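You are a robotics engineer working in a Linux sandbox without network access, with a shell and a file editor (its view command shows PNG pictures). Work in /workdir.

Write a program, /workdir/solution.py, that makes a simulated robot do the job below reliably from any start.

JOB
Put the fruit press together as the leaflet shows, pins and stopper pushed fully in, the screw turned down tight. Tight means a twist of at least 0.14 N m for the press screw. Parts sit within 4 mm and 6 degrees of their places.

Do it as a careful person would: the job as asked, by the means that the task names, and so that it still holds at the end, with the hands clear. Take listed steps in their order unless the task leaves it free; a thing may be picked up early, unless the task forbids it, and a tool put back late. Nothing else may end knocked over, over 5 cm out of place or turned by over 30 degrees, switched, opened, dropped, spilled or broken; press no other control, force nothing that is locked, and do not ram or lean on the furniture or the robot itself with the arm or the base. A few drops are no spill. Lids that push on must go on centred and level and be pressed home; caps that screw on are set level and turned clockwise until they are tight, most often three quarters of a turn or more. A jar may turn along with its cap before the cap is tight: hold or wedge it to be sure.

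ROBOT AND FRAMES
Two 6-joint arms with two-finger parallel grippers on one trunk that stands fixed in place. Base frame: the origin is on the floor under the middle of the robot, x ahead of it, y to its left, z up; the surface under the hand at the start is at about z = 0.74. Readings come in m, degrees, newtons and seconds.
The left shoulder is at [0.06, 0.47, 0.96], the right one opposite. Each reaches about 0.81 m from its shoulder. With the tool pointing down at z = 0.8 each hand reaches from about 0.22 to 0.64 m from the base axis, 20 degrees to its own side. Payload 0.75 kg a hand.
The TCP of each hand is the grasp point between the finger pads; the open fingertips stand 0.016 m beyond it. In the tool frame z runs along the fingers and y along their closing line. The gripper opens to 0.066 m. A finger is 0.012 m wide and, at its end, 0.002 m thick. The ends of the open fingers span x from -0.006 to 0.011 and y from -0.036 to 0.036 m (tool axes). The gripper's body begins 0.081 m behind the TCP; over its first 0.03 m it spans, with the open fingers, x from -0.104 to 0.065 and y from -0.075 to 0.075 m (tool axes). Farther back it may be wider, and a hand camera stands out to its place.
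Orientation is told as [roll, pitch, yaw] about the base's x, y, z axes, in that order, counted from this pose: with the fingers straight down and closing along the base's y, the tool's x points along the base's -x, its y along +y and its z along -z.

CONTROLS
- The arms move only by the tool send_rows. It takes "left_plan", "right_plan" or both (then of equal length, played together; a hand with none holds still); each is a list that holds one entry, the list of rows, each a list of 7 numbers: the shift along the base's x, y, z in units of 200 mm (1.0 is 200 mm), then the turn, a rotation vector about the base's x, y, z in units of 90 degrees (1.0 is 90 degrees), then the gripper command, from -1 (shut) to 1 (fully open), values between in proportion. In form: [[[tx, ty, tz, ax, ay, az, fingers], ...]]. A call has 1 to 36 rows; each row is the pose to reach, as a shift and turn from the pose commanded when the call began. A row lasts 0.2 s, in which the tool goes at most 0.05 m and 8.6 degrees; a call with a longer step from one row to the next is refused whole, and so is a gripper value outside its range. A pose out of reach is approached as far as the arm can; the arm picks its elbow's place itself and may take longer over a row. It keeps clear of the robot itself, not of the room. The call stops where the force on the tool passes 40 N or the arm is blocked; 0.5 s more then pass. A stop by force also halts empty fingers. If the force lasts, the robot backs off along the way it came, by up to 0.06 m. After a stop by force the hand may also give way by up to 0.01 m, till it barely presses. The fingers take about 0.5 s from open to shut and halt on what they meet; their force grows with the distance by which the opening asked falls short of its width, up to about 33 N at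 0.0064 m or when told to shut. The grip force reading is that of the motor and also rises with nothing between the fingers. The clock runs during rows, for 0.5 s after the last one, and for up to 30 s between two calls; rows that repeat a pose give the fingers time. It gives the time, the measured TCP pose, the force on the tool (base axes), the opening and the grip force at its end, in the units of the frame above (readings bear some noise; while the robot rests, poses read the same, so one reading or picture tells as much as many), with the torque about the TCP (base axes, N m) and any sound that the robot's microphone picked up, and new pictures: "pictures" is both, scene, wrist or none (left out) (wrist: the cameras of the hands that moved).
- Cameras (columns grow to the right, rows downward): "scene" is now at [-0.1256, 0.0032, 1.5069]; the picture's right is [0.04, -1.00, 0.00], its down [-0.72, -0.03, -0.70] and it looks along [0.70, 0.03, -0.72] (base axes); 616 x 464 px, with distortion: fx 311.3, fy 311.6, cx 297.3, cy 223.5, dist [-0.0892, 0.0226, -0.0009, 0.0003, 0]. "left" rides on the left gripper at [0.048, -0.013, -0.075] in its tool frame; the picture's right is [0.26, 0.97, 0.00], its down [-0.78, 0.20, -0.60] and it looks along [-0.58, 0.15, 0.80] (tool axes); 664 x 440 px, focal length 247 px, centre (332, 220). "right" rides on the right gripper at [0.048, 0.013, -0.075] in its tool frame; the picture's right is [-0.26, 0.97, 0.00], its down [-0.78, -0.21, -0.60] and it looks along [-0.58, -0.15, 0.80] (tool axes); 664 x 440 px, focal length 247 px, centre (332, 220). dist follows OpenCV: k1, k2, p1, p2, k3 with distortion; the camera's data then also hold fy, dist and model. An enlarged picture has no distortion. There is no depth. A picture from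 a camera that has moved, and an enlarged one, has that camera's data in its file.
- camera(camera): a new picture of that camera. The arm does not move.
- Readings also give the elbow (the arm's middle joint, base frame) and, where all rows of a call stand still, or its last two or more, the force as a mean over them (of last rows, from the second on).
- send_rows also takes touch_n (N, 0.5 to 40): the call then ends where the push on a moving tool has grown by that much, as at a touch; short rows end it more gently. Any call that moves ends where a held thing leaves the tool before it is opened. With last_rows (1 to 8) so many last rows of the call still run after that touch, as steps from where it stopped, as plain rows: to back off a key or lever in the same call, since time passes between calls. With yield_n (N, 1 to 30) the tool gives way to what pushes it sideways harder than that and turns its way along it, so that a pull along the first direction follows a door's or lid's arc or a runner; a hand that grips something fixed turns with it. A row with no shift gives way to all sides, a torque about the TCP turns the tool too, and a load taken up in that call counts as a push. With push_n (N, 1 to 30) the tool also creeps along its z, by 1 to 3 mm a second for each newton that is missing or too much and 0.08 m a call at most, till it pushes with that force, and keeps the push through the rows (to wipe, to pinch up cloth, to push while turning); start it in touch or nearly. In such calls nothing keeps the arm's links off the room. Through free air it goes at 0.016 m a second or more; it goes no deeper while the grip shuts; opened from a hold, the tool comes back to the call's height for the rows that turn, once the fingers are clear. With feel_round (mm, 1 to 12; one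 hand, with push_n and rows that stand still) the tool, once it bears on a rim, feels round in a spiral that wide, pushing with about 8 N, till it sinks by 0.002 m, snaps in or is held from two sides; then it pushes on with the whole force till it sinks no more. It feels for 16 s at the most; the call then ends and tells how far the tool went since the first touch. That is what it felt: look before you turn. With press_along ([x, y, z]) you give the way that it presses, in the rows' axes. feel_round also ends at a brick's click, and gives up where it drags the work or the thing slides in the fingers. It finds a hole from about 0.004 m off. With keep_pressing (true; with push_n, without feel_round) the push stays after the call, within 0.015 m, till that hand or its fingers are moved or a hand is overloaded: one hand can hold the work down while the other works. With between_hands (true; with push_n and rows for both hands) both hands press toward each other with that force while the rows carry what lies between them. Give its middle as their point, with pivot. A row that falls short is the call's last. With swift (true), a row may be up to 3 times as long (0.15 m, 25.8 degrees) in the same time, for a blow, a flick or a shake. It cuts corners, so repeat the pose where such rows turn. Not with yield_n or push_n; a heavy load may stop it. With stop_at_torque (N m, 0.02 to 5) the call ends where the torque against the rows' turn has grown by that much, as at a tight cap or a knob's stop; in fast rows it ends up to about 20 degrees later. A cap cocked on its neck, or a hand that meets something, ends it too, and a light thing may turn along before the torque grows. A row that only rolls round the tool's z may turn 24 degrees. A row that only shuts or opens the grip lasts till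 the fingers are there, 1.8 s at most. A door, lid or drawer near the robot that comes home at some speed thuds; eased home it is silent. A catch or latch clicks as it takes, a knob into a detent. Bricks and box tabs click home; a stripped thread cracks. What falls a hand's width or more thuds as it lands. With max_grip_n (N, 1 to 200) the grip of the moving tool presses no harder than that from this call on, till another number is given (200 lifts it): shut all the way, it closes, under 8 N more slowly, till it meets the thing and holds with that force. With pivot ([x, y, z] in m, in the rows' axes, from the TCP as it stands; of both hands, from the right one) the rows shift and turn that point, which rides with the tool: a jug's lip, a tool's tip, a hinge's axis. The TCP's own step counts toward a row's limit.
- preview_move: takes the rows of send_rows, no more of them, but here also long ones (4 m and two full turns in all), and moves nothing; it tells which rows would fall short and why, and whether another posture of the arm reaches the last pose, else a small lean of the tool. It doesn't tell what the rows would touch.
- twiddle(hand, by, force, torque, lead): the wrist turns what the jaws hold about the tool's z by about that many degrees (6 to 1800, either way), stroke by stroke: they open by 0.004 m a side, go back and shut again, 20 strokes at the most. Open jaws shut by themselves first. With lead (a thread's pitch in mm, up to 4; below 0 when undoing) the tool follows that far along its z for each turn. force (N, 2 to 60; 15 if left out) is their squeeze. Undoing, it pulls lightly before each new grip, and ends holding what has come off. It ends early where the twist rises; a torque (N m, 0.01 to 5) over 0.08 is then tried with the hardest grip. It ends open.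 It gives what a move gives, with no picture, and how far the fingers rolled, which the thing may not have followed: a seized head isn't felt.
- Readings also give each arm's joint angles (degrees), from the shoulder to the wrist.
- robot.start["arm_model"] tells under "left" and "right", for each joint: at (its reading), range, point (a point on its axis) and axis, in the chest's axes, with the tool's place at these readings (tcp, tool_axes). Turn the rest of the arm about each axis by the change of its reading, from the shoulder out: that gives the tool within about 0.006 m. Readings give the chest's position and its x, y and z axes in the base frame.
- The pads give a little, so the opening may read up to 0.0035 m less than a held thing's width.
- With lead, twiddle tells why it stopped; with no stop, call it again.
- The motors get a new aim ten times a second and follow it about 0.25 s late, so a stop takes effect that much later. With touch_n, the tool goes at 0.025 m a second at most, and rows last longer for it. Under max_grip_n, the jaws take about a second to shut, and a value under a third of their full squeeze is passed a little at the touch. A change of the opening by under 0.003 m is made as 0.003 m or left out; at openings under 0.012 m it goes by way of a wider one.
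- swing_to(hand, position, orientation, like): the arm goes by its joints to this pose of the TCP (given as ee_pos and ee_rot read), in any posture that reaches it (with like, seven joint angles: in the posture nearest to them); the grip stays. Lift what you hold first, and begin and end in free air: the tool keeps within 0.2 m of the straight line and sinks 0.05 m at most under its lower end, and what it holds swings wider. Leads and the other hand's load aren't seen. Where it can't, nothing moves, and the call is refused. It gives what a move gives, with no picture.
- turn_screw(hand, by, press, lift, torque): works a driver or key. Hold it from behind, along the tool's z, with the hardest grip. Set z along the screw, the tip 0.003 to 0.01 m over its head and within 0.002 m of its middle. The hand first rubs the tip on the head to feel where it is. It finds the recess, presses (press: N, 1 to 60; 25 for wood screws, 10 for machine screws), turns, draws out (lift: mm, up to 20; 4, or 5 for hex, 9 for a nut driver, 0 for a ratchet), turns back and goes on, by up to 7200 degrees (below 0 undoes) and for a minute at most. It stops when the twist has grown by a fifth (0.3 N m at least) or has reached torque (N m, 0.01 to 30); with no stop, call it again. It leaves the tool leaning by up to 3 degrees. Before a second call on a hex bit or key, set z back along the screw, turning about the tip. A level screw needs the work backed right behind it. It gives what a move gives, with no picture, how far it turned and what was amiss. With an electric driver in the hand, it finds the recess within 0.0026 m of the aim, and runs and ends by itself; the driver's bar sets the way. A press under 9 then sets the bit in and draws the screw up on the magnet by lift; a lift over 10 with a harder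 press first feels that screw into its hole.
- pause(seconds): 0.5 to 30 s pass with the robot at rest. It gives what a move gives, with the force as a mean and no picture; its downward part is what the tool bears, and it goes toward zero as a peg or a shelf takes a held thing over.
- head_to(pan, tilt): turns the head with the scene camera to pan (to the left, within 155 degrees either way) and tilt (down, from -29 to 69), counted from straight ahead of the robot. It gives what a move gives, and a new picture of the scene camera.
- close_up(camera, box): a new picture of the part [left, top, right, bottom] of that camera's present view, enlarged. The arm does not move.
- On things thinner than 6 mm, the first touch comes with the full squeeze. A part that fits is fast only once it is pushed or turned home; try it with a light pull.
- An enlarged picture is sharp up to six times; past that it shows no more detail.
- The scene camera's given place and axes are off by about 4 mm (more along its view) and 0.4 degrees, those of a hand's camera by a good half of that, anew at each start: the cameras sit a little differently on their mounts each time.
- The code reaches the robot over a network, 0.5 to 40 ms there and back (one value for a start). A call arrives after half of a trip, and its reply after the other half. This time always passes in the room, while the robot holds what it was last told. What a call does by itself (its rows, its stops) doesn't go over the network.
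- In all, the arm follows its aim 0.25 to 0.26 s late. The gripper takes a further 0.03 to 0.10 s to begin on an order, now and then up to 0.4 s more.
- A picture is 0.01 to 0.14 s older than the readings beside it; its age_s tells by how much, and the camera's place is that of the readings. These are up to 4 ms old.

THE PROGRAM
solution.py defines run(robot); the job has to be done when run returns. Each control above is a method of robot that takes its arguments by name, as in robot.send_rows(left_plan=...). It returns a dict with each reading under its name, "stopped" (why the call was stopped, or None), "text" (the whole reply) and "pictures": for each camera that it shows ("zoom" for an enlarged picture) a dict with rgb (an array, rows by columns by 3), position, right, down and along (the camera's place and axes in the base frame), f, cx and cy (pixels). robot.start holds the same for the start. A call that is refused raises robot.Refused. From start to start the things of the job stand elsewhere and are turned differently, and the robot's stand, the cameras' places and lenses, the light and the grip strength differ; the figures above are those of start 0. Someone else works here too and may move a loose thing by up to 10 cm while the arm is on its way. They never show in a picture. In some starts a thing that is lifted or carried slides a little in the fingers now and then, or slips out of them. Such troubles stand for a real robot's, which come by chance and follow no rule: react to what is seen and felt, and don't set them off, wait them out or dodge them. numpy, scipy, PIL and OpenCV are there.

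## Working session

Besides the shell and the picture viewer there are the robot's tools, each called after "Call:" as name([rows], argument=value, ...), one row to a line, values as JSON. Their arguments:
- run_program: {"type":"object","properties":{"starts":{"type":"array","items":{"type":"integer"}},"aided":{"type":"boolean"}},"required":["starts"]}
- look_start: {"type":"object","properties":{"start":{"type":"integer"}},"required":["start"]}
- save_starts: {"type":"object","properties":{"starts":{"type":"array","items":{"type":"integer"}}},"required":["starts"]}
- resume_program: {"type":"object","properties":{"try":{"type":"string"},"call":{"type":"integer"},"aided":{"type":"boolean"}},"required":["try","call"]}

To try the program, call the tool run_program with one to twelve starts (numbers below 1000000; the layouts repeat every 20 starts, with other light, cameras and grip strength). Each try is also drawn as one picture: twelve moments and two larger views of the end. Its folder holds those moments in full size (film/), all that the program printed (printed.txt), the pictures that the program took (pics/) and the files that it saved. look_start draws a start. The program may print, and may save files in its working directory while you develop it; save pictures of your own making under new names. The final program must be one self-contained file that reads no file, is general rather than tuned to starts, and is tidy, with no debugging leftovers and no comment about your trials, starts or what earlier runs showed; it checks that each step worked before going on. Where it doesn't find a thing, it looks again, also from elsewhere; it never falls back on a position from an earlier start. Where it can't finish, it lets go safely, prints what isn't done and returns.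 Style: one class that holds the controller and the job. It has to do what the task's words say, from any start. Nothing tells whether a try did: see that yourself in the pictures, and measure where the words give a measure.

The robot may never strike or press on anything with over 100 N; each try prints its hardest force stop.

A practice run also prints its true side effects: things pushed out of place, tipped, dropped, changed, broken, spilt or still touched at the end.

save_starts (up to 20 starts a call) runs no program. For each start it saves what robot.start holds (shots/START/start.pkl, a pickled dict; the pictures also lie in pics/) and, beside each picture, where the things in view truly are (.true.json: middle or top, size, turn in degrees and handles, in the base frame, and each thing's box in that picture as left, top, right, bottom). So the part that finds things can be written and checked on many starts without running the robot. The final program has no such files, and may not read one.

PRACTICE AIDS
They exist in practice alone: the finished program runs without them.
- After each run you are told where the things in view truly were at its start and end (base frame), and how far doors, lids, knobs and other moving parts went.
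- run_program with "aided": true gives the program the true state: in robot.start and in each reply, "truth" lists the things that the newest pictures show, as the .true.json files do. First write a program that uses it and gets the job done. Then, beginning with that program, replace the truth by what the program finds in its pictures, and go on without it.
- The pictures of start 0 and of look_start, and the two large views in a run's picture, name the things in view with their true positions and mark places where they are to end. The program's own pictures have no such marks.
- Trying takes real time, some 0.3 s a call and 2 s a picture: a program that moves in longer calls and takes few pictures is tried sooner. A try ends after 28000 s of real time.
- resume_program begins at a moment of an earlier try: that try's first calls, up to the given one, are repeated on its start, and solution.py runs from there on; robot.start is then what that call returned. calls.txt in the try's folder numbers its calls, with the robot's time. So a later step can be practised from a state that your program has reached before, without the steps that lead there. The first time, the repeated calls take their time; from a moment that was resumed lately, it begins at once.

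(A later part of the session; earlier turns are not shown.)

```bash
cd /workdir && cat src/b_vision.py src/c_search.py
```

```text
class PressBuilder:
    """Sees the parts, moves the arms and builds the press."""

    def __init__(self, robot):
        self.robot = robot
        self.random = np.random.default_rng(1)
        self.pose, self.shape, self.parent = {}, {}, {}
        self.arms, self.done, self.tried = {}, {}, Counter()
        self.lost, self.strayed, self.shaken = set(), set(), set()
        self.ready = self.tight = False
        for hand, side in SIDE.items():
            self.arms[hand] = Record(joints=None, read=None, width=OPEN, aim=None, grip=OPEN, holds=None, held_width=0.0,
                                     way_back=UP, error=np.zeros(30), doubt=np.eye(30), trim=np.zeros(6), adrift=False,
                                     post=None)
            along, right = unit([-0.5767, 0.1528 * side, 0.8025]), unit([0.256 * side, 0.9667, 0])
            down = unit(np.cross(along, right))
            mount = pose_of([0.0476, -0.0128 * side, -0.0746], np.array([np.cross(down, along), down, along]).T)
            self.add(hand, hand_shape(side), np.eye(4))
            self.add(hand + ' camera', None, mount, hand)
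            self.add(hand + ' grip', None, np.eye(4), hand)
            for finger in (1, -1):
                self.add(f'{hand} finger {finger}', finger_shape(finger), np.eye(4), hand)
            for link in ('upper arm', 'forearm'):
                self.add(f'{hand} {link}', SHAPES[link], np.eye(4))
        self.add('trunk', SHAPES['trunk'], np.eye(4))
        self.note(robot.start)

    # ------------------------------------------------------------ the model of the room

    def add(self, name, form, pose, parent=None):
        self.pose[name], self.parent[name] = pose, parent
        if form is not None:
            self.shape[name] = form

    def family(self, name):
        """A body and all that rides on it."""
        riders = [self.family(child) for child, parent in self.parent.items() if parent == name]
        return sum(riders, [name])

    def put(self, name, pose):
        change = pose @ inverse(self.pose[name])
        for member in self.family(name)[1:]:
            self.pose[member] = change @ self.pose[member]
        self.pose[name] = pose

    def things(self):
        """The bodies that are not part of the robot."""
        return [name for name in self.shape if name.split()[0] not in SIDE]

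    def others(self, name):
        """The things that do not belong to this one."""
        return [thing for thing in self.things() if thing not in self.family(name)]

    def visible(self, name):
        """Those of a body's family that have edges to see."""
        return [member for member in self.family(name) if member in self.shape and len(self.shape[member].points)]

    def solids(self, names):
        frames = [self.pose[name] @ self.shape[name].frames for name in names]
        sizes = [self.shape[name].sizes for name in names]
        return np.concatenate(frames + [np.zeros((0, 4, 4))]), np.concatenate(sizes + [np.zeros((0, 5))])

    def outline(self, name, eye):
        """Points on the edges of a body as seen from the eye, and the step along the edge at each."""
        form, pose = self.shape[name], self.pose[name]
        points, steps = [carry(pose, form.points)], [form.steps @ pose[:3, :3].T]
        for own, (radius, low, high) in form.barrels:
            axes = pose @ own
            x, y, _ = carry(inverse(axes), eye[None])[0]
            count = int(np.clip((high - low) / 0.004, 2, 12))
            heights = low + (high - low) * (np.arange(count) + 0.5) / count
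            for sign in (1, -1):
                angle = np.arctan2(y, x) + sign * np.arccos(min(1, radius / (np.hypot(x, y) + 1e-9)))
                points.append(carry(axes, np.outer(heights, UP) + radius * np.array([np.cos(angle), np.sin(angle), 0])))
                steps.append(np.tile(axes[:3, 2] * (high - low) / count, (count, 1)))
        return np.concatenate(points), np.concatenate(steps)

    # ------------------------------------------------------------ seeing

    def view_of(self, camera, picture):
        rgb = np.ascontiguousarray(picture['rgb'])
        view = Record(camera=camera, eye=camera + ' camera', f=picture['f'], rgb=rgb, maps={},
                      centre=np.array([picture['cx'], picture['cy']]), size=np.array(rgb.shape[1::-1]),
                      image=cv2.GaussianBlur(rgb.astype(np.float32), (0, 0), 0.7), colours=colour_masks(rgb))
        view.gates = {colour: cv2.dilate(mask.astype(np.uint8), np.ones((7, 7))) > 0
                      for colour, mask in view.colours.items()}
        return view

    def look(self, camera, points=None, margin=0.012):
        """A picture from a camera, enlarged to the given points as far as that stays sharp."""
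        if points is None:
            return self.view_of(camera, self.robot.camera(camera=camera)['pictures'][camera])
        lens = self.robot.start['pictures'][camera]
        size = np.array(lens['rgb'].shape[1::-1])
        local = carry(inverse(self.pose[camera + ' camera']), np.asarray(points))
        depth = np.maximum(local[:, 2:], 0.03)
        slopes = local[:, :2] / depth
        squares = (slopes ** 2).sum(axis=1)[:, None]
        bend = lens['dist'][:2] if lens.get('dist') is not None else (0, 0)
        where = lens['f'] * slopes * (1 + bend[0] * squares + bend[1] * squares ** 2) + (lens['cx'], lens['cy'])
        border = lens['f'] * margin / depth
        low, high = np.clip([(where - border).min(axis=0), (where + border).max(axis=0)], 0, size)
        half = size * np.clip(((high - low) / size).max(), 1 / 6, 0.99) / 2
        middle = np.clip((low + high) / 2, half, size - half)
        reply = self.robot.close_up(camera=camera, box=np.r_[middle - half, middle + half].tolist())
        return self.view_of(camera, reply['pictures']['zoom'])

    def project(self, view, points):
        """Where points lie in a view, and how far ahead of the camera."""
        eye = self.pose[view.eye]
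        local = (points - eye[:3, 3]) @ eye[:3, :3]
        return view.centre + view.f * local[..., :2] / np.maximum(local[..., 2:], 0.005), local[..., 2]

    def finger_mask(self, view):
        """The part of a hand camera's picture that its own fingers cover."""
        mask = np.zeros(view.size[::-1], np.uint8)
        blade = np.array([(8.5, -0.5, 16), (-1.5, -0.5, 16), (9.5, 3.5, 16), (-25, 6, -50), (22, 5, -43),
                          (21, 27, -43), (-25, 27, -50)])
        knuckle = np.array([(x, y, z) for x, z in ((21, -42), (27, -46), (30, -54), (-26, -52), (-26, -81))
                            for y in (5, 41)])
        for finger in (1, -1):
            for piece in (blade, knuckle):
                corners = carry(self.pose[f'{view.camera} finger {finger}'], piece * (1, finger, 1) * MM)
                hull = cv2.convexHull(self.project(view, corners)[0].astype(np.int32))
                cv2.fillConvexPoly(mask, hull, 1)
        return cv2.dilate(mask, np.ones((7, 7))) > 0

    def screens(self, view):
        """The bodies that can hide others in a view. The leaflet is known only roughly."""
        return [name for name in self.shape if name != 'leaflet' and not name.startswith(view.camera)]

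    def samples(self, view, names):
        """The points on the edges of these bodies that a view should show, and how they move in it."""
        eye = self.pose[view.eye]
        outlines = [self.outline(name, eye[:3, 3]) for name in names]
        points, steps = (np.concatenate(column) for column in zip(*outlines))
        owner = np.repeat(np.arange(len(names)), [len(outline[0]) for outline in outlines])
        where, depth = self.project(view, points)
        along = self.project(view, points + steps)[0] - self.project(view, points - steps)[0]
        length = np.linalg.norm(along, axis=1) / 2
        keep = (depth > 0.015) & (length > 0.3) & ((where > 3) & (where < view.size - 4)).all(axis=1)
        if view.camera in SIDE and not names[0].startswith(view.camera):
            keep &= ~pixels(self.finger_mask(view), where)
        keep[keep] = ~hidden(points[keep], eye[:3, 3], *self.solids(self.screens(view)))
        where, depth = where[keep], depth[keep]
        slopes = (where - view.centre) / view.f
        motion = (eye[:3, :2].T - slopes[..., None] * eye[:3, 2]) * (view.f / depth)[:, None, None]
        return Record(view=view, names=names, points=points[keep], owner=owner[keep], where=where, motion=motion,
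                      steps=along[keep] / 2, normals=along[keep, ::-1] * (0.5, -0.5) / length[keep, None],
                      weights=np.minimum(length[keep] / 4, 1),
                      level=abs(steps[keep, 2]) < 0.5 * np.linalg.norm(steps[keep], axis=1),
                      colours=np.array([self.shape[name].colour for name in names])[owner[keep]])

    def sensitivity(self, seen, free):
        """How the samples move in their picture with each of the free twists."""
        columns = []
        for name, twists in free.items():
            family = self.family(name)
            sign = np.isin(seen.names, family)[seen.owner] - float(seen.view.eye in family)
            lever = (seen.points - self.pose[name][:3, 3])[:, None]
            moves = np.concatenate([seen.motion, np.cross(lever, seen.motion)], axis=2)
            columns.append(sign[:, None, None] * moves @ twists)
        return np.concatenate(columns, axis=2)

    def edge_gaps(self, view, colour, where, normals):
        """How far it is from these pixels to the next edge of like direction."""
        if colour not in view.maps:
            view.maps[colour] = edge_distances(view.rgb, view.gates[colour])
        direction = np.round(np.arctan2(normals[..., 1], normals[..., 0]) * 8 / np.pi).astype(int) % 8
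        spot = np.clip(where + 0.5, 0, view.size - 1).astype(int)
        return view.maps[colour][direction, spot[..., 1], spot[..., 0]]

    def nudge(self, free, amounts):
        for name, twists in free.items():
            self.put(name, twisted(self.pose[name], twists @ amounts[:twists.shape[1]]))
            amounts = amounts[twists.shape[1]:]

    def hunt(self, views, free, names):
        """The amounts of the free twists that bring most edges onto edges, searched at random from coarse to fine."""
        groups = []
        for view in views:
            seen = self.samples(view, names)
            moves = self.sensitivity(seen, free)
            useful = seen.weights * (abs(moves).max(axis=(1, 2)) > 0.05)
            chosen = self.random.random(len(useful)) < useful * 260 / max(useful.sum(), 260)
            for colour in set(seen.colours[chosen]):
                part = chosen & (seen.colours == colour)
                groups.append((view, colour, seen.where[part], seen.normals[part], moves[part].astype(np.float32)))
        size = sum(twists.shape[1] for twists in free.values())
        if not groups:
            return np.zeros(size)
        across = np.concatenate([np.einsum('ni,nik->nk', group[3], group[4]) for group in groups])
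        metric = across.T @ across / len(across)
        blur = np.clip(np.sqrt(np.trace(metric)) / 3, 1.5, 9)
        trials = self.random.normal(0, 1.3, (3000, size))
        trials[0] = 0
        for _ in range(6):
            score = -1.5 * (trials ** 2).sum(axis=1)
            for view, colour, where, normals, moves in groups:
                moved = where + (trials.astype(np.float32) @ moves.reshape(-1, size).T).reshape(len(trials), -1, 2)
                score += (1 / (1 + (self.edge_gaps(view, colour, moved, normals) / blur) ** 2)).sum(axis=1)
            best = trials[np.argsort(-score)[:40]]
            noise = np.linalg.cholesky(np.linalg.inv(2 * np.eye(size) + metric / (0.6 * blur) ** 2))
            trials = np.r_[best, np.repeat(best, 20, axis=0) + self.random.normal(size=(800, size)) @ noise.T]
            blur = max(0.6 * blur, 1.2)
        return best[0]

    def fit(self, views, free, names=None, hunt=True):
        """Move the free bodies, within their spreads, until the edges of the named ones lie on those in the views.

        Returns for each named body how many of its edge points were in view and what share of them was met.
        """
        names = names or self.things()
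        amounts = np.zeros(sum(twists.shape[1] for twists in free.values()))
        if hunt:
            amounts = self.hunt(views, free, names)
            self.nudge(free, amounts)
        for radius in (4, 3, 2, 2):
            rows, misses, weights, owners, shown, level = [], [], [], [], [], []
            for view in views:
                seen = self.samples(view, names)
                miss, strength = np.zeros((2, len(seen.where)))
                for colour in set(seen.colours):
                    part = seen.colours == colour
                    miss[part], strength[part] = nearest_edges(view.image, view.gates[colour], seen.where[part],
                                                               seen.normals[part], radius)
                rows.append(np.einsum('ni,nik->nk', seen.normals, self.sensitivity(seen, free)))
                misses.append(miss)
                weights.append(seen.weights * np.minimum(strength / 12, 1))
                owners.append(seen.owner)
                shown.append(seen.weights)
                level.append(seen.level)
            rows, misses, weights, owners, shown = map(np.concatenate, (rows, misses, weights, owners, shown))
            step = np.zeros_like(amounts)
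            for scale in np.geomspace(radius / 2, radius / 5, 6):
                trust = weights / (1 + ((misses - rows @ step) / scale) ** 2)
                normal = rows.T @ (rows * trust[:, None]) + np.eye(len(step))
                step = np.linalg.solve(normal, rows.T @ (trust * misses) - amounts)
            self.nudge(free, step)
            amounts = amounts + step
        met = shown * (weights > 0) * (abs(misses - rows @ step) < 0.8)
        result = Record(amount={}, share={}, doubt={})
        for index, name in enumerate(names):
            result.amount[name] = shown[owners == index].sum()
            result.share[name] = met[owners == index].sum() / (result.amount[name] + 3)
        result.met, result.overall = met.sum(), met.sum() / (shown.sum() + 3)
        result.shown, result.evidence = shown.sum(), met.sum() - 0.4 * shown.sum()
        result.level_evidence = (met - 0.4 * shown) @ np.concatenate(level)
        covariance = np.linalg.inv(normal)
        for name, twists in free.items():
            count = twists.shape[1]
            result.doubt[name] = twists @ covariance[:count, :count] @ twists.T
            covariance = covariance[count:, count:]
        return result


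    def looseness(self, name):
        """The twists by which a thing that nothing holds may be off its known pose."""
        sizes = (2.5, 3) if name in self.strayed else LOOSENESS.get(kind_of(name), (1.2, (1.5, 1.5, 0)))
        return spread(*sizes if kind_of(name) in GRASPS else ((1, 1, 0), (0, 0, 0.5)), self.pose[name][:3, :3])

    def match(self, views, name, leeway=0):
        """How well a body meets the views where it is known to be, give or take so many millimetres."""
        pose = self.pose[name]
        result = self.fit(views, {name: spread(leeway + 0.01, leeway / 3 + 0.01)}, self.visible(name), hunt=leeway > 0)
        self.put(name, pose)
        return result

    def review(self, views, name, guesses, enough=0.8):
        """Fit a thing from each of these poses, keep the best fit and return it."""
        found = []
        for pose in guesses:
            self.put(name, pose)
            result = self.fit(views, {name: self.looseness(name)}, self.visible(name))
            found.append((result.evidence - 2 * bool(found), result, self.pose[name]))
            if result.overall > enough and result.met > 40:
                break
        _, result, pose = max(found, key=lambda match: match[0])
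        self.put(name, pose)
        return result

    def render(self, view, names):
        """For each pixel of a view, which of these bodies it shows (-1 for none) and how far away that is."""
        eye, coarse = self.pose[view.eye], view.size // 3
        where = np.stack(np.meshgrid(*map(np.arange, coarse)), axis=-1).reshape(-1, 2)
        slopes = ((where + 0.5) * view.size / coarse - 0.5 - view.centre) / view.f
        ray, solid, share = crossings(carry(eye, 2 * np.c_[slopes, np.ones(len(where))]), eye[:3, 3], *self.solids(names))
        bodies = np.repeat(np.arange(len(names)), [len(self.shape[name].sizes) for name in names])
        order, maps = np.argsort(share), np.full((len(where), 2), (-1, 2), np.float32)
        maps[ray[order]] = np.c_[bodies[solid], 2 * (1 - share)][order]
        maps = cv2.resize(maps.reshape(*coarse[::-1], 2), view.size.tolist(), interpolation=cv2.INTER_NEAREST_EXACT)
        return maps[..., 0], maps[..., 1]

    def unexplained(self, view, name):
        """The view without the edges of other things, with the depth that they leave free and the colours' worth.

        A colour speaks for the thing where no other thing accounts for it, and its lack speaks against it.
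        """
        screens = [body for body in self.screens(view) if body not in self.family(name)]
        owner, depth = self.render(view, screens)
        if view.camera in SIDE:
            depth = depth * ~self.finger_mask(view)
        known = (cv2.morphologyEx(owner, cv2.MORPH_GRADIENT, np.ones((4, 4))) > 0).astype(np.uint8)
        seen = self.samples(view, self.others(name))
        ends = np.stack([seen.where - 0.6 * seen.steps, seen.where + 0.6 * seen.steps], axis=1)
        cv2.polylines(known, list(ends.round().astype(np.int32)), False, 1, 3)
        light = view.image.sum(axis=2)
        usual = {colour: np.zeros_like(light) for colour in view.colours}
        for index in np.unique(owner[owner >= 0]).astype(int):
            usual[self.shape[screens[index]].colour][owner == index] = np.percentile(light[owner == index], 70)
        worth = {colour: np.where(mask, light > 1.25 * cv2.dilate(usual[colour], np.ones((7, 7))), -1.5)
                 for colour, mask in view.colours.items()}
        gates = {colour: gate & (known == 0) for colour, gate in view.gates.items()}
        return Record(**vars(view) | {'maps': {}, 'gates': gates, 'depth': depth, 'worth': worth})

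    def relief(self, name, corner, size):
        """How high the other things rise over the table, in square cells that begin at a corner."""
        cells = np.stack(np.meshgrid(*[np.arange(0, side, CELL) for side in size], [0], indexing='ij'), axis=-1)
        heights = np.zeros(cells.shape[:2])
        for frame, sizes in zip(*self.solids([thing for thing in self.others(name) if thing != 'leaflet'])):
            inside = distances(cells.reshape(-1, 3) + [*corner, frame[2, 3]], frame[None], sizes[None]) < -MM
            top = frame[2, 3] + abs(frame[2, :3]) @ sizes[:3] - TABLE
            heights = np.maximum(heights, top * inside.reshape(heights.shape))
        return heights

    def search(self, name, views, middle, reach, stances, tries, highest=MM):
        """Look for a thing that rests in one of these stances on whatever lies within reach of the middle.

        Returns the best matches, each as its merit and its pose. The model is left as it was.
        """
        known, family = self.pose[name], self.visible(name)
        self.put(name, at())
        views, border = [self.unexplained(view, name) for view in views], np.add(reach, (0.16, 0.16))
        heights = self.relief(name, middle[:2] - border, 2 * border)
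        step = np.clip(3 * np.linalg.norm(self.pose[views[0].eye][:3, 3] - middle) / views[0].f, 0.003, 0.005)
        ticks = [np.arange(-half, half + 1e-6, step) for half in np.broadcast_to(reach, 2)]
        grid = np.stack(np.meshgrid(*ticks, [0]), axis=-1).reshape(-1, 3)
        leads = []
        for stance in stances:
            self.put(name, shifted(stance, middle))
            feet = self.random.permutation(self.bounds(name) - middle)[:50]
            under = np.clip((feet[:, :2] + grid[:, None, :2] + border) / CELL + 0.5, 0, np.subtract(heights.shape, 1))
            rise = np.maximum(heights[tuple(under.astype(int).T)].T - feet[:, 2], 0).max(axis=1)
            shifts = (grid + rise[:, None] * UP)[rise < highest]
            for count, kept in ((6, 900), (40, 300)):
                colour = self.colour_worth(views, family, shifts, count)[0]
                best = np.argsort(-colour)[:kept if colour.any() else None]
                shifts, colour = shifts[best], colour[best]
            if len(shifts):
                score = colour + 4 * np.mean([self.edge_worth(view, family, shifts) for view in views], axis=0)
                leads += [(score[k] - 2 * shifts[k, 2], shifted(self.pose[name], shifts[k])) for k in np.argsort(-score)[:100]]
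        leads.sort(key=lambda lead: -lead[0])
        tried, found, around = [], [], self.solids([thing for thing in self.others(name) if thing != 'leaflet'])
        for _, pose in leads:
            if len(tried) < tries and all(max(np.divide(gap(pose, other), (12, 25))) > 1 for other in tried):
                tried.append(pose)
                self.put(name, pose)
                doubt = spread((3, 3, 0), (0, 0, 6 * (len(stances) > 1))) if pose[2, 2] > 0.999 else spread(3, 7)
                merit = self.merit(views, name, [self.fit(views, {name: doubt}, family)])
                found.append((merit * np.clip(1.6 + self.room(self.bounds(name), around) / 0.005, 0, 1), self.pose[name]))
        self.put(name, known)
        return sorted(found, key=lambda match: -match[0])

    def merit(self, views, name, results):
        """How well a thing, fitted with these results, accounts for the edges and colours of the views."""
        met, shown = np.sum([(result.met, result.shown) for result in results], axis=0)
        worth, share = self.colour_worth(views, self.visible(name), np.zeros((1, 3)), 40)[:, 0]
        return met / max(shown + 3, 40) * (np.clip(0.6 + 0.6 * worth / share, 0, 1) if share else 1)

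    def in_sight(self, view, points):
        """Where points lie in a view, and whether nothing else hides them."""
        where, depth = self.project(view, points)
        return where, (depth < pixels(view.depth, where) + 0.005) & ((where > 0) & (where < view.size)).all(axis=-1)

    def colour_worth(self, views, names, shifts, count):
        """For each shift of these bodies, the mean worth of the colours at their inner points, and the share in sight."""
        sums = []
        for colour in {self.shape[name].colour for name in names} - {'any'}:
            core = np.concatenate([carry(self.pose[name], self.shape[name].core) for name in names
                                   if self.shape[name].colour == colour])
            core = core[np.unique(np.linspace(0, len(core) - 1, count).astype(int))] + shifts[:, None]
            for view in views:
                where, shown = self.in_sight(view, core)
                sums.append([(shown * pixels(view.worth[colour], where)).mean(axis=1), shown.mean(axis=1)])
        return np.mean(sums, axis=0) if sums else np.zeros((2, len(shifts)))

    def edge_worth(self, view, names, shifts):
        """For each shift of these bodies, about how many more of their edges lie on edges of the view than by chance."""
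        eye = self.pose[view.eye][:3, 3] - np.median(shifts, axis=0)
        worth = []
        for name in names:
            points, steps = self.outline(name, eye)
            chosen = self.random.permutation(np.flatnonzero(~hidden(points, eye, *self.solids(names))))
            chosen = chosen[:max(20, 90 // len(names))]
            where, shown = self.in_sight(view, points[chosen] + shifts[:, None])
            along = self.project(view, points[chosen] + steps[chosen] + shifts[:, None])[0] - where
            gaps = self.edge_gaps(view, self.shape[name].colour, where, along[..., ::-1] * (1, -1))
            worth.append(shown * (1 / (1 + (gaps / 2.5) ** 2) - 0.15))
        return np.concatenate(worth, axis=1).sum(axis=1) / (1 + sum(part.shape[1] for part in worth))
```

```bash
cd /workdir && cat src/d_motion.py
```

```text
    # ------------------------------------------------------------ where the hands truly are

    def error_terms(self, hand, joints):
        """The twists that make up the way from the tool's reading to its true pose; the last six are local."""
        arm = links(hand, joints)
        per_joint = jacobian(arm)
        return np.c_[2 * per_joint, 0.6 * per_joint * joint_play(arm)[0], spread(1.2, 0.8, arm.tool[:3, :3]),
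                     spread(1.5, 0.4), spread(1.0, 0.2)]

    def note(self, reply):
        """Bring the model of the robot up to these readings."""
        for hand, arm in self.arms.items():
            axes = Rotation.from_euler('xyz', reply[f'{hand}_ee_rot'], degrees=True).as_matrix() @ FINGERS_DOWN
            read = pose_of(reply[f'{hand}_ee_pos'], axes)
            joints = np.delete(reply[f'{hand}_joint angles'], 2) * JOINT_SIGNS[hand]
            per_joint = jacobian(links(hand, joints)) * np.repeat([1 / MM, 300], 3)[:, None]
            miss = twist_between(links(hand, joints).tool, read) * np.repeat([1 / MM, 300], 3)
            joints = joints + np.linalg.solve(per_joint.T @ per_joint + 4 * np.eye(6), per_joint.T @ miss)
            if arm.joints is not None:
                fade = np.r_[np.ones(24), np.full(6, np.exp(-abs(joints - arm.joints).max() / 20))]
                arm.error, arm.doubt = fade * arm.error, np.outer(fade, fade) * arm.doubt + np.diag(1 - fade ** 2)
            arm.read, arm.joints, arm.width = read, joints, reply[f'{hand}_gripper_width']
            arm.force = np.array(reply[f'{hand}_ft_force'])
            self.put(hand, twisted(read, self.error_terms(hand, joints) @ arm.error))
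            frames = links(hand, joints)
            self.pose[f'{hand} upper arm'], self.pose[f'{hand} forearm'] = frames.upper, frames.fore
            for finger in (1, -1):
                self.pose[f'{hand} finger {finger}'] = self.pose[hand] @ at(y=finger * arm.width / 2 / MM)
        return reply

    def hand_spread(self, hand):
        """The twists by which the hand's true pose is uncertain."""
        arm = self.arms[hand]
        terms, floor = self.error_terms(hand, arm.joints), spread(1.2, 0.3)
        return np.linalg.cholesky(1.5 * terms @ arm.doubt @ terms.T + floor @ floor.T)

    def learn(self, hand, result):
        """Take the pose that a fit has found for the hand into the model of its error."""
        arm = self.arms[hand]
        terms = self.error_terms(hand, arm.joints)
        arm.doubt[24:, 24:] += 0.5 * np.eye(6)
        gain = arm.doubt @ terms.T @ np.linalg.inv(terms @ arm.doubt @ terms.T + result.doubt[hand])
        arm.error = arm.error + gain @ (twist_between(arm.read, self.pose[hand]) - terms @ arm.error)
        arm.doubt = arm.doubt - gain @ terms @ arm.doubt
        left = twist_between(arm.read, self.pose[hand]) - terms @ arm.error
        arm.error[24:] += np.linalg.solve(terms[:, 24:], left)

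    def locate_hand(self, hand, views, free=()):
        """Fit a hand, and the free bodies, to these views, and learn from it if it matches them."""
        result = self.fit(views, {hand: self.hand_spread(hand), **dict(free)})
        if result.overall > 0.45:
            self.learn(hand, result)
        return result

    def joints_for(self, hand, pose):
        """The joint readings at which the tool truly has this pose; None if it is out of reach."""
        joints = solve_arm(hand, pose)
        if joints is None:
            joints = solve_arm(hand, shifted(pose, 0.015 * unit(SHOULDER[hand] - pose[:3, 3]) + 0.015 * UP))
        for _ in range(2):
            if joints is not None:
                joints = solve_arm(hand, twisted(pose, -self.error_terms(hand, joints) @ self.arms[hand].error))
        return joints

    # ------------------------------------------------------------ keeping clear

    def obstacles(self, hand, ignore=()):
        own = self.family(hand) + [f'{hand} upper arm', f'{hand} forearm', *ignore]
        return self.solids([name for name in self.shape if name not in own])

    def hull(self, hand, width, loaded=False):
        """Points on the hand at this opening, and on its load, in the tool frame."""
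        points = [self.shape[hand].skin]
        points += [self.shape[f'{hand} finger {finger}'].skin + (0, finger * width / 2, 0) for finger in (1, -1)]
        if loaded and self.arms[hand].holds:
            points += [carry(inverse(self.pose[hand]) @ self.pose[name], self.shape[name].skin)
                       for name in self.family(self.arms[hand].holds)]
        return np.concatenate(points)

    def room(self, points, obstacles, enough=0.03):
        """The least distance of these points from the obstacles and the table."""
        frames, sizes = obstacles
        extent = np.einsum('mij,mj->mi', abs(frames[:, :3, :3]), sizes[:, :3]) + enough
        low, high = frames[:, :3, 3] - extent, frames[:, :3, 3] + extent
        near = ((low < points.max(axis=0)) & (high > points.min(axis=0))).all(axis=1)
        least = min(enough, points[:, 2].min() - TABLE)
        close = ((points[:, None] > low[near]) & (points[:, None] < high[near])).all(axis=2)
        if close.any():
            near[near] = close.any(axis=0)
            least = min(least, distances(points[close.any(axis=1)], frames[near], sizes[near]).min())
        return least

    def arm_room(self, hand, joints, hull, obstacles):
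        arm = links(hand, joints)
        tool = twisted(arm.tool, self.error_terms(hand, joints) @ self.arms[hand].error)
        forearm = np.linspace(arm.pivots[2], arm.pivots[3], 12)
        return min(self.room(carry(tool, hull), obstacles), self.room(forearm, obstacles, 0.07) - 0.04)

    def route(self, hand, goal):
        """Joint angles along a free way from where the arm is to the goal, with as wide a berth as can be had."""
        arm, obstacles = self.arms[hand], self.obstacles(hand)
        hull = self.hull(hand, arm.width, loaded=True)
        ends = [(links(hand, joints).tool, self.arm_room(hand, joints, hull, obstacles))
                for joints in (arm.joints, goal)]
        known = {}

        def length(start, end):
            return abs((end - start) * (2, 2, 1.5, 1, 1, 0.6)).max()

        def berth(start, end):
            """The least room along a stretch; near the ends of the way, less than elsewhere will do."""
            key = start.tobytes() + end.tobytes()
            if key not in known:
                known[key] = 0.03
                for joints in np.linspace(start, end, int(length(start, end) / 2.5) + 2):
                    tool, room = links(hand, joints).tool, self.arm_room(hand, joints, hull, obstacles)
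                    due = min(least - 0.002 + 0.15 * gap(pose, tool)[0] * MM for pose, least in ends)
                    if room < due:
                        known[key] = min(known[key], room * max(1, 0.012 / max(due, 0.002)))
                    if known[key] < 0.005:
                        break
            return known[key]

        def above(joints):
            tool, stops = links(hand, joints).tool, [joints]
            for height in (0.04, 0.09, 0.15, 0.25):
                inward = unit(SHOULDER[hand] - tool[:3, 3])
                higher = [solve_arm(hand, shifted(tool, height * UP + back * inward)) for back in (0, 0.03, 0.07)]
                stops += [stop for stop in higher if stop is not None and stop[2] > 29 and stop[4] > 12 and length(joints, stop) < 90][:1]
                stops.append(joints + (0, -90 * height, 0, 0, 0, 0))
            return stops

        def anywhere(joints):
            stop = joints + self.random.normal(0, 1, 6) * (12, 12, 14, 10, 15, 10) + (0, -14, 4, 0, 0, 0)
            return np.clip(stop, (-90, -60, 29, -165, 15, -165), (90, 62, 140, 165, 118, 165))

        ways = [[arm.joints, first, last, goal] for first in above(arm.joints) for last in above(goal)]
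        ways.sort(key=lambda way: sum(map(length, way, way[1:])))
        ways += [[arm.joints, anywhere(arm.joints), anywhere(goal), goal] for _ in range(150)]
        for wanted, count in ((0.022, 81), (0.012, None), (0.005, None)):
            for way in ways[:count]:
                if all(berth(way[k], way[k + 1]) >= wanted for k in (0, 2, 1)):
                    return [stop for before, stop in zip(way, way[1:]) if stop is not before]
        raise RuntimeError(f'the {hand} arm has no free way')

    # ------------------------------------------------------------ moving

    def holding_joints(self, hand):
        """The aim of the motors at which the arm stays where it is."""
        joints = self.arms[hand].joints
        return np.clip(joints - self.play(hand, joints)[0], *JOINT_RANGE)

    def ran(self, hand, reply, aim):
        """Take in the reply to a move toward this aim. Tells whether it ran to its end."""
        arm = self.arms[hand]
        self.note(reply)
        arm.aim, arm.post = aim, None
        if not reply['stopped'] and 'short by' not in reply['text']:
            return True
        arm.aim, arm.adrift = links(hand, self.holding_joints(hand)).tool, True
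        if arm.holds and 'left the tool' in (reply['stopped'] or ''):
            name, arm.holds = arm.holds, None
            self.parent[name] = None
            self.put(name, self.grounded(name, self.pose[name]))
            self.lost.add(name)
            self.strayed.add(name)
            raise RuntimeError(f'the {name} has slipped out of the fingers')
        return False

    def swing(self, hand, joints):
        """Give the motors these joint angles outright. Only after this is their aim known exactly."""
        pose = links(hand, joints).tool
        angles = Rotation.from_matrix(pose[:3, :3] @ FINGERS_DOWN).as_euler('xyz', degrees=True)
        reply = self.robot.swing_to(hand=hand, position=pose[:3, 3].tolist(), orientation=angles.tolist(),
                                    like=np.insert(joints * JOINT_SIGNS[hand], 2, 0).tolist())
        self.arms[hand].adrift = not self.ran(hand, reply, pose)

    def send(self, hand, aims):
        """Give the motors these joint angles, one a row. Tells whether all rows ran."""
        arm, poses = self.arms[hand], []
        for joints in aims:
            pose = links(hand, np.clip(joints, *JOINT_RANGE)).tool
            start = poses[-1] if poses else arm.aim
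            count = int(max(np.divide(gap(start, pose), (140, 24)))) + 1
            poses += [twisted(start, twist_between(start, pose) * (k + 1) / count) for k in range(count)]
        while poses:
            count = next((k for k, pose in enumerate(poses[:36]) if gap(arm.aim, pose)[1] > 160), 36)
            batch, poses = poses[:count], poses[count:]
            twists = [twist_between(arm.aim, pose) / np.repeat([0.2, np.pi / 2], 3) for pose in batch]
            rows = [[*twist.tolist(), 2 * arm.grip / OPEN - 1] for twist in twists]
            if not self.ran(hand, self.robot.send_rows(**{f'{hand}_plan': [rows]}, swift=True), batch[-1]):
                return False
        return True

    def play(self, hand, joints):
        """How far each joint comes to rest beyond its aim, and how far friction holds it back."""
        arm = self.arms[hand]
        sag, friction = joint_play(links(hand, joints), WEIGHTS.get(kind_of(arm.holds or ''), 0.0))
        return sag + arm.trim, friction

    def follow(self, hand, path, push=None):
        """Lead the joints along a path, leaning the aims against sag and friction, and then let them rest.

        A push, in newtons, builds up at the tool in the first steps. Without one the way is taken to be free.
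        Tells whether the arm got through.
        """
        arm = self.arms[hand]
        aims = []
        for k, (before, joints) in enumerate(zip([arm.joints] + path, path)):
            frames = links(hand, joints)
            sag, friction = self.play(hand, joints)
            give = joint_give(frames, STILL if push is None else push * min(1, (k + 1) / min(3, len(path))), frames.tool[:3, 3])
            way = np.clip((joints - before + 0.05 * give) / 0.02, -1, 1)
            aims.append(joints - sag + give + friction * way)
        whole = self.send(hand, aims + aims[-1:] * 2 + [joints - sag])
        if whole and push is None and len(path) > 2:
            miss = max(np.divide(gap(frames.tool, arm.read), (10, 3)))
            if miss > 1:
                arm.adrift, whole = True, miss < 2
            elif not arm.adrift:
                arm.trim = arm.trim + 0.1 * np.clip(arm.joints - joints, -0.6, 0.6)
        return whole

    def path_to(self, hand, pose, pace):
        """Joint angles, a row apart, along a free way to a pose."""
        path, start, goal = [], self.arms[hand].joints, self.joints_for(hand, pose)
        if goal is None:
            raise RuntimeError(f'the {hand} hand cannot reach its goal')
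        for joints in self.route(hand, goal):
            count = int(abs((joints - start) / (3.2, 3, 3.5, 7, 6.5, 10)).max() / pace) + 3
            share = (1 - np.cos(np.linspace(0, np.pi, count + 1)[1:])) / 4 + np.linspace(0, 0.5, count + 1)[1:]
            path += list(start + share[:, None] * (joints - start))
            start = joints
        return path

    def travel(self, hand, pose):
        """Go to a pose by a free way. The joints' friction alone can stop a quick move; it then goes on slowly."""
        for pace in (1, 0.5, 0.3):
            if self.arms[hand].adrift:
                with suppress(self.robot.Refused):
                    self.swing(hand, self.holding_joints(hand))
            if self.follow(hand, self.path_to(hand, pose, pace)):
                return
        raise RuntimeError(f'the {hand} arm was stopped on its way')

    def trace(self, hand, poses, push=None):
        """Lead the tool through poses that lie close together, as near to each as the arm gets."""
        path = [self.arms[hand].joints]
        for pose in poses:
            inward = unit(SHOULDER[hand] - pose[:3, 3])
            options = (self.joints_for(hand, shifted(pose, back * inward)) for back in np.arange(0, 0.03, 0.001))
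            path.append(next((joints for joints in options if joints is not None and joints[2] > min(21, path[-1][2])
                              and abs(joints - path[-1]).max() < 30), path[-1]))
        if not self.follow(hand, path[1:], push) and push is None:
            raise RuntimeError(f'the {hand} arm was stopped on its way')

    def glide(self, hand, pose, pace=0.008, push=None):
        """Move the tool in a straight line, by steps of at most the pace."""
        start = self.pose[hand]
        count = int(max(np.divide(gap(start, pose), (pace / MM, 3)))) + 1
        self.trace(hand, [twisted(start, twist_between(start, pose) * (k + 1) / count) for k in range(count)], push)

    def settle(self, hand, name, goal, axis, slack, tries=8):
        """Bring the hand, or what it holds, to a goal: within the slack across the axis, and loosely along it.

        Every joint that moves stops a little off its mark, so as few are moved as will do.
        """
        arm = self.arms[hand]
        weights = np.diag(np.repeat([1 / slack, 1 / np.radians(1.0)], 3))
        weights[:3, :3] += np.outer(axis, axis) * (1 / 0.002 - 1 / slack)
        for _ in range(tries):
            miss = weights @ twist_between(self.pose[name], goal)
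            if np.linalg.norm(miss) < 1:
                return True
            if max(np.divide(gap(self.pose[name], goal), (10, 5))) > 1:
                break
            frames = links(hand, arm.joints)
            effect = weights @ jacobian(frames, self.pose[name][:3, 3])
            scatter = 0.04 + 0.6 * MM * np.linalg.norm(np.linalg.pinv(jacobian(frames), 0.02)[:, :3], axis=1)
            options = []
            for chosen in list(product((0, 1), repeat=6))[1:]:
                part = effect * chosen
                step = np.linalg.solve(part.T @ part + 0.03 * np.eye(6), part.T @ miss)
                left = ((miss - part @ step) ** 2).sum() + 0.3 * ((part * scatter) ** 2).sum()
                options.append((left + 0.03 * step @ step, step))
            self.follow(hand, [arm.joints + min(options, key=lambda option: option[0])[1]])
        return False

    def set_fingers(self, hand, width):
        arm = self.arms[hand]
        arm.grip = float(np.clip(width, 0, OPEN))
        self.ran(hand, self.robot.send_rows(**{f'{hand}_plan': [[[0] * 6 + [2 * arm.grip / OPEN - 1]] * 3]}), arm.aim)

    def park_pose(self, hand):
        """Where a hand is out of the way and has the table in view."""
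        return pose_of([0.24, 0.56 * SIDE[hand], 1.12], tool_axes(-60 * SIDE[hand], 3))

    def is_parked(self, hand):
        return max(np.divide(gap(self.pose[hand], self.park_pose(hand)), (40, 15))) < 1

    def park(self, hand):
        if not self.is_parked(hand):
            self.travel(hand, self.park_pose(hand))

    def clear_view(self):
        for hand in SIDE:
            self.park(hand)

    def wake(self, hand):
        """Raise the arm and take it out of the scene camera's way."""
        rise = max(0.0, 1.13 - self.arms[hand].read[2, 3]) / 0.2
        self.note(self.robot.send_rows(**{f'{hand}_plan': [[[0, 0, rise * k / 6, 0, 0, 0, 1] for k in range(1, 7)]]}))
        self.swing(hand, solve_arm(hand, self.park_pose(hand)))
```

```bash
cd /workdir && cat src/e_survey.py
```

```text
    # ------------------------------------------------------------ finding things

    def bounds(self, *names):
        return np.concatenate([carry(self.pose[name], self.shape[name].skin) for name in names])

    def grounded(self, name, pose):
        """The pose of a thing that has sunk from this one down to the table."""
        return shifted(pose, (TABLE - carry(pose, self.shape[name].skin)[:, 2].min()) * UP)

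    def aim_head(self, pan, tilt):
        picture = self.note(self.robot.head_to(pan=pan, tilt=tilt))['pictures']['scene']
        left, _, right = np.linalg.svd(np.array([picture['right'], picture['down'], picture['along']]).T)
        self.add('scene camera', None, pose_of(picture['position'], left @ right))

    def look_about(self, middle):
        """A view of the table round a point from the scene camera."""
        return self.look('scene', middle + np.array([(x, y, z) for x, z in ((-0.27, 0), (0.2, 0.16))
                                                     for y in (-0.26, 0.26)]))

    def watch(self, name, points=None):
        """Close views of a thing, or of these points, from the scene camera and from the hands that are parked."""
        points = self.bounds(name) if points is None else points
        views = [self.look('scene', points)]
        for hand, arm in self.arms.items():
            if not self.is_parked(hand):
                continue
            if arm.post is not None:
                self.put(hand, arm.post)
            elif self.fit([self.look(hand)], {hand: 1.5 * self.hand_spread(hand)}, self.others(name)).overall < 0.45:
                continue
            views.append(self.look(hand, points))
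            r = self.fit(views[-1:], {hand: spread(0.3, 0.08)}, self.others(name))
            self.say('    watch', hand, '%.2f/%d' % (r.overall, r.shown))
            arm.post = self.pose[hand]
        return views

    def look_down(self, middle):
        """A view round a point from the camera of a hand, with as little as can be in the way."""
        obstacles, options = self.solids(self.things()), []
        targets = middle + 0.015 * np.array([(1, 0, 1), (-1, 0, 1), (0, 1, 1), (0, -1, 1)])
        for hand in SIDE:
            hull, mount = self.hull(hand, OPEN), inverse(self.pose[hand]) @ self.pose[f'{hand} camera']
            options.append(Record(cost=99 + np.linalg.norm(middle - SHOULDER[hand]), hand=hand, pose=self.park_pose(hand)))
            for swing, back, (height, tilt) in product((0, 40, -40), (0, 0.05, 0.1, 0.15, 0.25),
                                                       ((0.2, 45), (0.2, 65), (0.28, 45), (0.36, 55))):
                heading = bearing(middle - SHOULDER[hand]) + swing
                pose = pose_of(middle + turn('z', heading) @ (-back, 0, height), tool_axes(heading, tilt, 180))
                cost = self.strain(hand, pose, hull, obstacles) + 8 * np.hypot(back, height) + abs(swing) / 200
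                if cost < np.inf:
                    cost += 5 * hidden(targets, (pose @ mount)[:3, 3], *obstacles).mean()
                options.append(Record(cost=cost, hand=hand, pose=pose))
        best = cheapest(options)
        self.park(OTHER[best.hand])
        self.arms[best.hand].grip = OPEN
        self.travel(best.hand, best.pose)
        view = self.look(best.hand)
        self.locate_hand(best.hand, [view])
        return view

    def survey(self, attempt):
        """Find all things on the table with the scene camera, turned a little differently at each attempt."""
        self.aim_head(2 + 7 * wrapped(attempt, 3), 42 + attempt % 4)
        roots = ('base', 'rack', 'stand', 'block', 'cradle', 'plunger', 'cap', 'wide hoop', 'narrow hoop')
        for name in roots:
            self.add(name, SHAPES[name], at())
        for name, (holder, pose) in HOLDERS.items():
            self.add(name, SHAPES[kind_of(name)], pose, holder)
        self.add('leaflet', SHAPES['leaflet'], at(), 'rack')
        views = [self.look_about(middle) for middle in BANDS]
        for name in roots:
            stances = [at()] if name in GRASPS else FACING
            matches = [match for view, middle in zip(views, BANDS)
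                       for match in self.search(name, [view], middle, (0.22, 0.19), stances, 4)]
            merit, pose = max(matches, key=lambda match: match[0], default=(0, shifted(at(), BANDS[1])))
            self.say('survey', name, merit, pose[:3, 3])
            if merit < 0.2 and name not in GRASPS:
                raise RuntimeError(f'the {name} is not seen')
            self.put(name, pose)
        views = [self.look('scene', self.bounds(*self.visible(name))) for name in roots]
        for _ in range(2):
            free = {name: spread((3, 3, 0), (0, 0, 2)) for name in roots}
            self.fit(views, {'scene camera': spread(4, 0.4), **free}, hunt=False)

    def calibrate(self, hand):
        """Find how the hand's camera sits from its fingers, and the arm's error from views of the base."""
        camera, fingers = f'{hand} camera', [f'{hand} finger {finger}' for finger in (1, -1)]
        base = self.pose['base'][:3, 3]
        heading = bearing(base - SHOULDER[hand])
        for k, (swing, tilt, roll) in enumerate(((0, 45, 0), (35, 50, 0), (-30, 30, 180), (10, 60, 0))):
            axes = tool_axes(heading + SIDE[hand] * swing, tilt, roll)
            place = base + 0.3 * UP - (0.1, 0.1, 0.16, 0.1)[k] * unit([*(base - SHOULDER[hand])[:2], 0])
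            self.travel(hand, pose_of(place, axes))
            if k < 3:
                self.set_fingers(hand, (OPEN, 0.036, OPEN)[k])
            view = self.look(hand)
            if k < 3:
                mount = spread((1.5, 1.5, 3) if k == 0 else (0.7, 0.7, 1.5), 0.1, self.pose[camera][:3, :3])
                self.fit([view], {camera: mount}, fingers)
            self.fit([view], {hand: self.hand_spread(hand)})
            self.locate_hand(hand, [view])

    def comb(self, name, middle, reach, stances, closely):
        """The best matches for a lost thing round a point, from the cameras at rest and, if closely, a hand above."""
        self.put(name, at())
        self.clear_view()
        views = [self.look_down(middle)] if closely else []
        corners = np.array(list(product((-1, 1), (-1, 1), (0, 0.4)))) * (reach + np.ptp(self.shape[name].skin, axis=0).max() / 2)
        views += self.watch(name, middle + corners)
        return self.search(name, views, middle, reach, stances, 12, 0.15)[:3]

    def leads(self, name, known):
        """Poses at which a lost thing may be: tipped, or fallen straight down, or round about, or anywhere."""
        guesses = [known] + [shifted(self.grounded(name, known), rise * UP) for rise in np.arange(0, 0.13, 0.006)]
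        guesses += [known @ at(yaw=yaw) @ at(pitch=tip) @ at(yaw=-yaw) for yaw in (0, 90, 180, 270) for tip in (9, 18)]
        views = self.watch(name, np.concatenate([carry(pose, self.shape[name].skin) for pose in guesses]))
        if self.review([self.unexplained(view, name) for view in views], name, guesses, 1).overall > 0.45:
            yield self.pose[name]
        near = np.r_[np.clip(known[:2, 3], (0.3, -0.6), (0.7, 0.6)), TABLE]
        steady, propped = STEADY.get(kind_of(name), FACING), PROPPED.get(kind_of(name), [])
        for middles, reach, stances, closely in (([near], 0.19, steady, False), ([near], 0.19, propped, False),
                                                 (BANDS, 0.19, steady, False), (BANDS, 0.19, propped, False),
                                                 ([near], 0.12, steady + propped, True), (BANDS, 0.19, steady, True)):
            matches = [match for middle in middles for match in self.comb(name, middle, reach, stances, closely)]
            for merit, pose in sorted(matches, key=lambda match: -match[0])[:3]:
                self.say('match', name, merit, pose[:3, 3], pose[:3, 2])
                if merit > 0.35:
                    yield pose

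    def recognise(self, name, pose):
        """Look closely at a pose from several sides. Tells whether all views that should show the thing do so."""
        points = carry(pose, self.shape[name].skin)
        self.clear_view()
        self.put(name, at())
        views = [self.look('scene', points)]
        views += [self.look(self.look_down(points.mean(axis=0)).camera, points), *self.watch(name, points)[1:]]
        views = [self.unexplained(view, name) for view in views]
        self.review(views, name, twins(kind_of(name), pose), 1)
        each = [self.match([view], name, 1) for view in views]
        self.say('recognise', name, self.merit(views, name, each), *['%.2f/%d' % (one.overall, one.shown) for one in each], self.pose[name][:3, 3], self.pose[name][:3, 2])
        return self.merit(views, name, each) > 0.48 and all(one.overall > 0.35 or one.shown < 25 for one in each)

    def find(self, name):
        """Find a thing that is not where it was."""
        known, refuted = self.pose[name], []
        self.clear_view()
        self.parent[name] = None
        self.strayed.add(name)
        try:
            for pose in self.leads(name, known):
                if all(max(np.divide(gap(pose, other), (5, 10))) > 1 for other in refuted):
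                    if self.recognise(name, pose):
                        known = self.pose[name]
                        return
                    refuted.append(pose)
            raise RuntimeError(f'the {name} is not found')
        finally:
            self.put(name, known)

    def take_stock(self):
        """See that every thing is where it is known to be, and find those that are not."""
        self.clear_view()
        glance = self.fit([self.look_about(middle) for middle in BANDS], {'scene camera': spread(0.1, 0.01)}, hunt=False)
        self.say('glance', *['%s %.2f/%d' % (n, glance.share[n], glance.amount[n]) for n in glance.share if glance.share[n] < 0.6])
        for name in sorted(self.things(), key=lambda name: name in self.lost):
            if name in self.lost & self.strayed:
                self.find(name)
            elif name in self.lost or glance.share[name] < 0.5 and glance.amount[name] > 10:
                self.clear_view()
                views = self.watch(name)
                result = self.review(views, name, postures(kind_of(name), self.pose[name]))
                self.say('stock', name, result.overall, result.shown)
                if result.overall < 0.5 and (result.shown > 30 or name in self.lost):
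                    self.lost.add(name)
                    self.find(name)
            self.lost.discard(name)
        gone = [name for name, place in self.done.items() if max(self.shortfall(name, place)[:2]) > 10]
        if gone:
            self.done = {name: place for name, place in self.done.items() if name not in gone}
            raise RuntimeError(f'the {gone[0]} has left its place')
```

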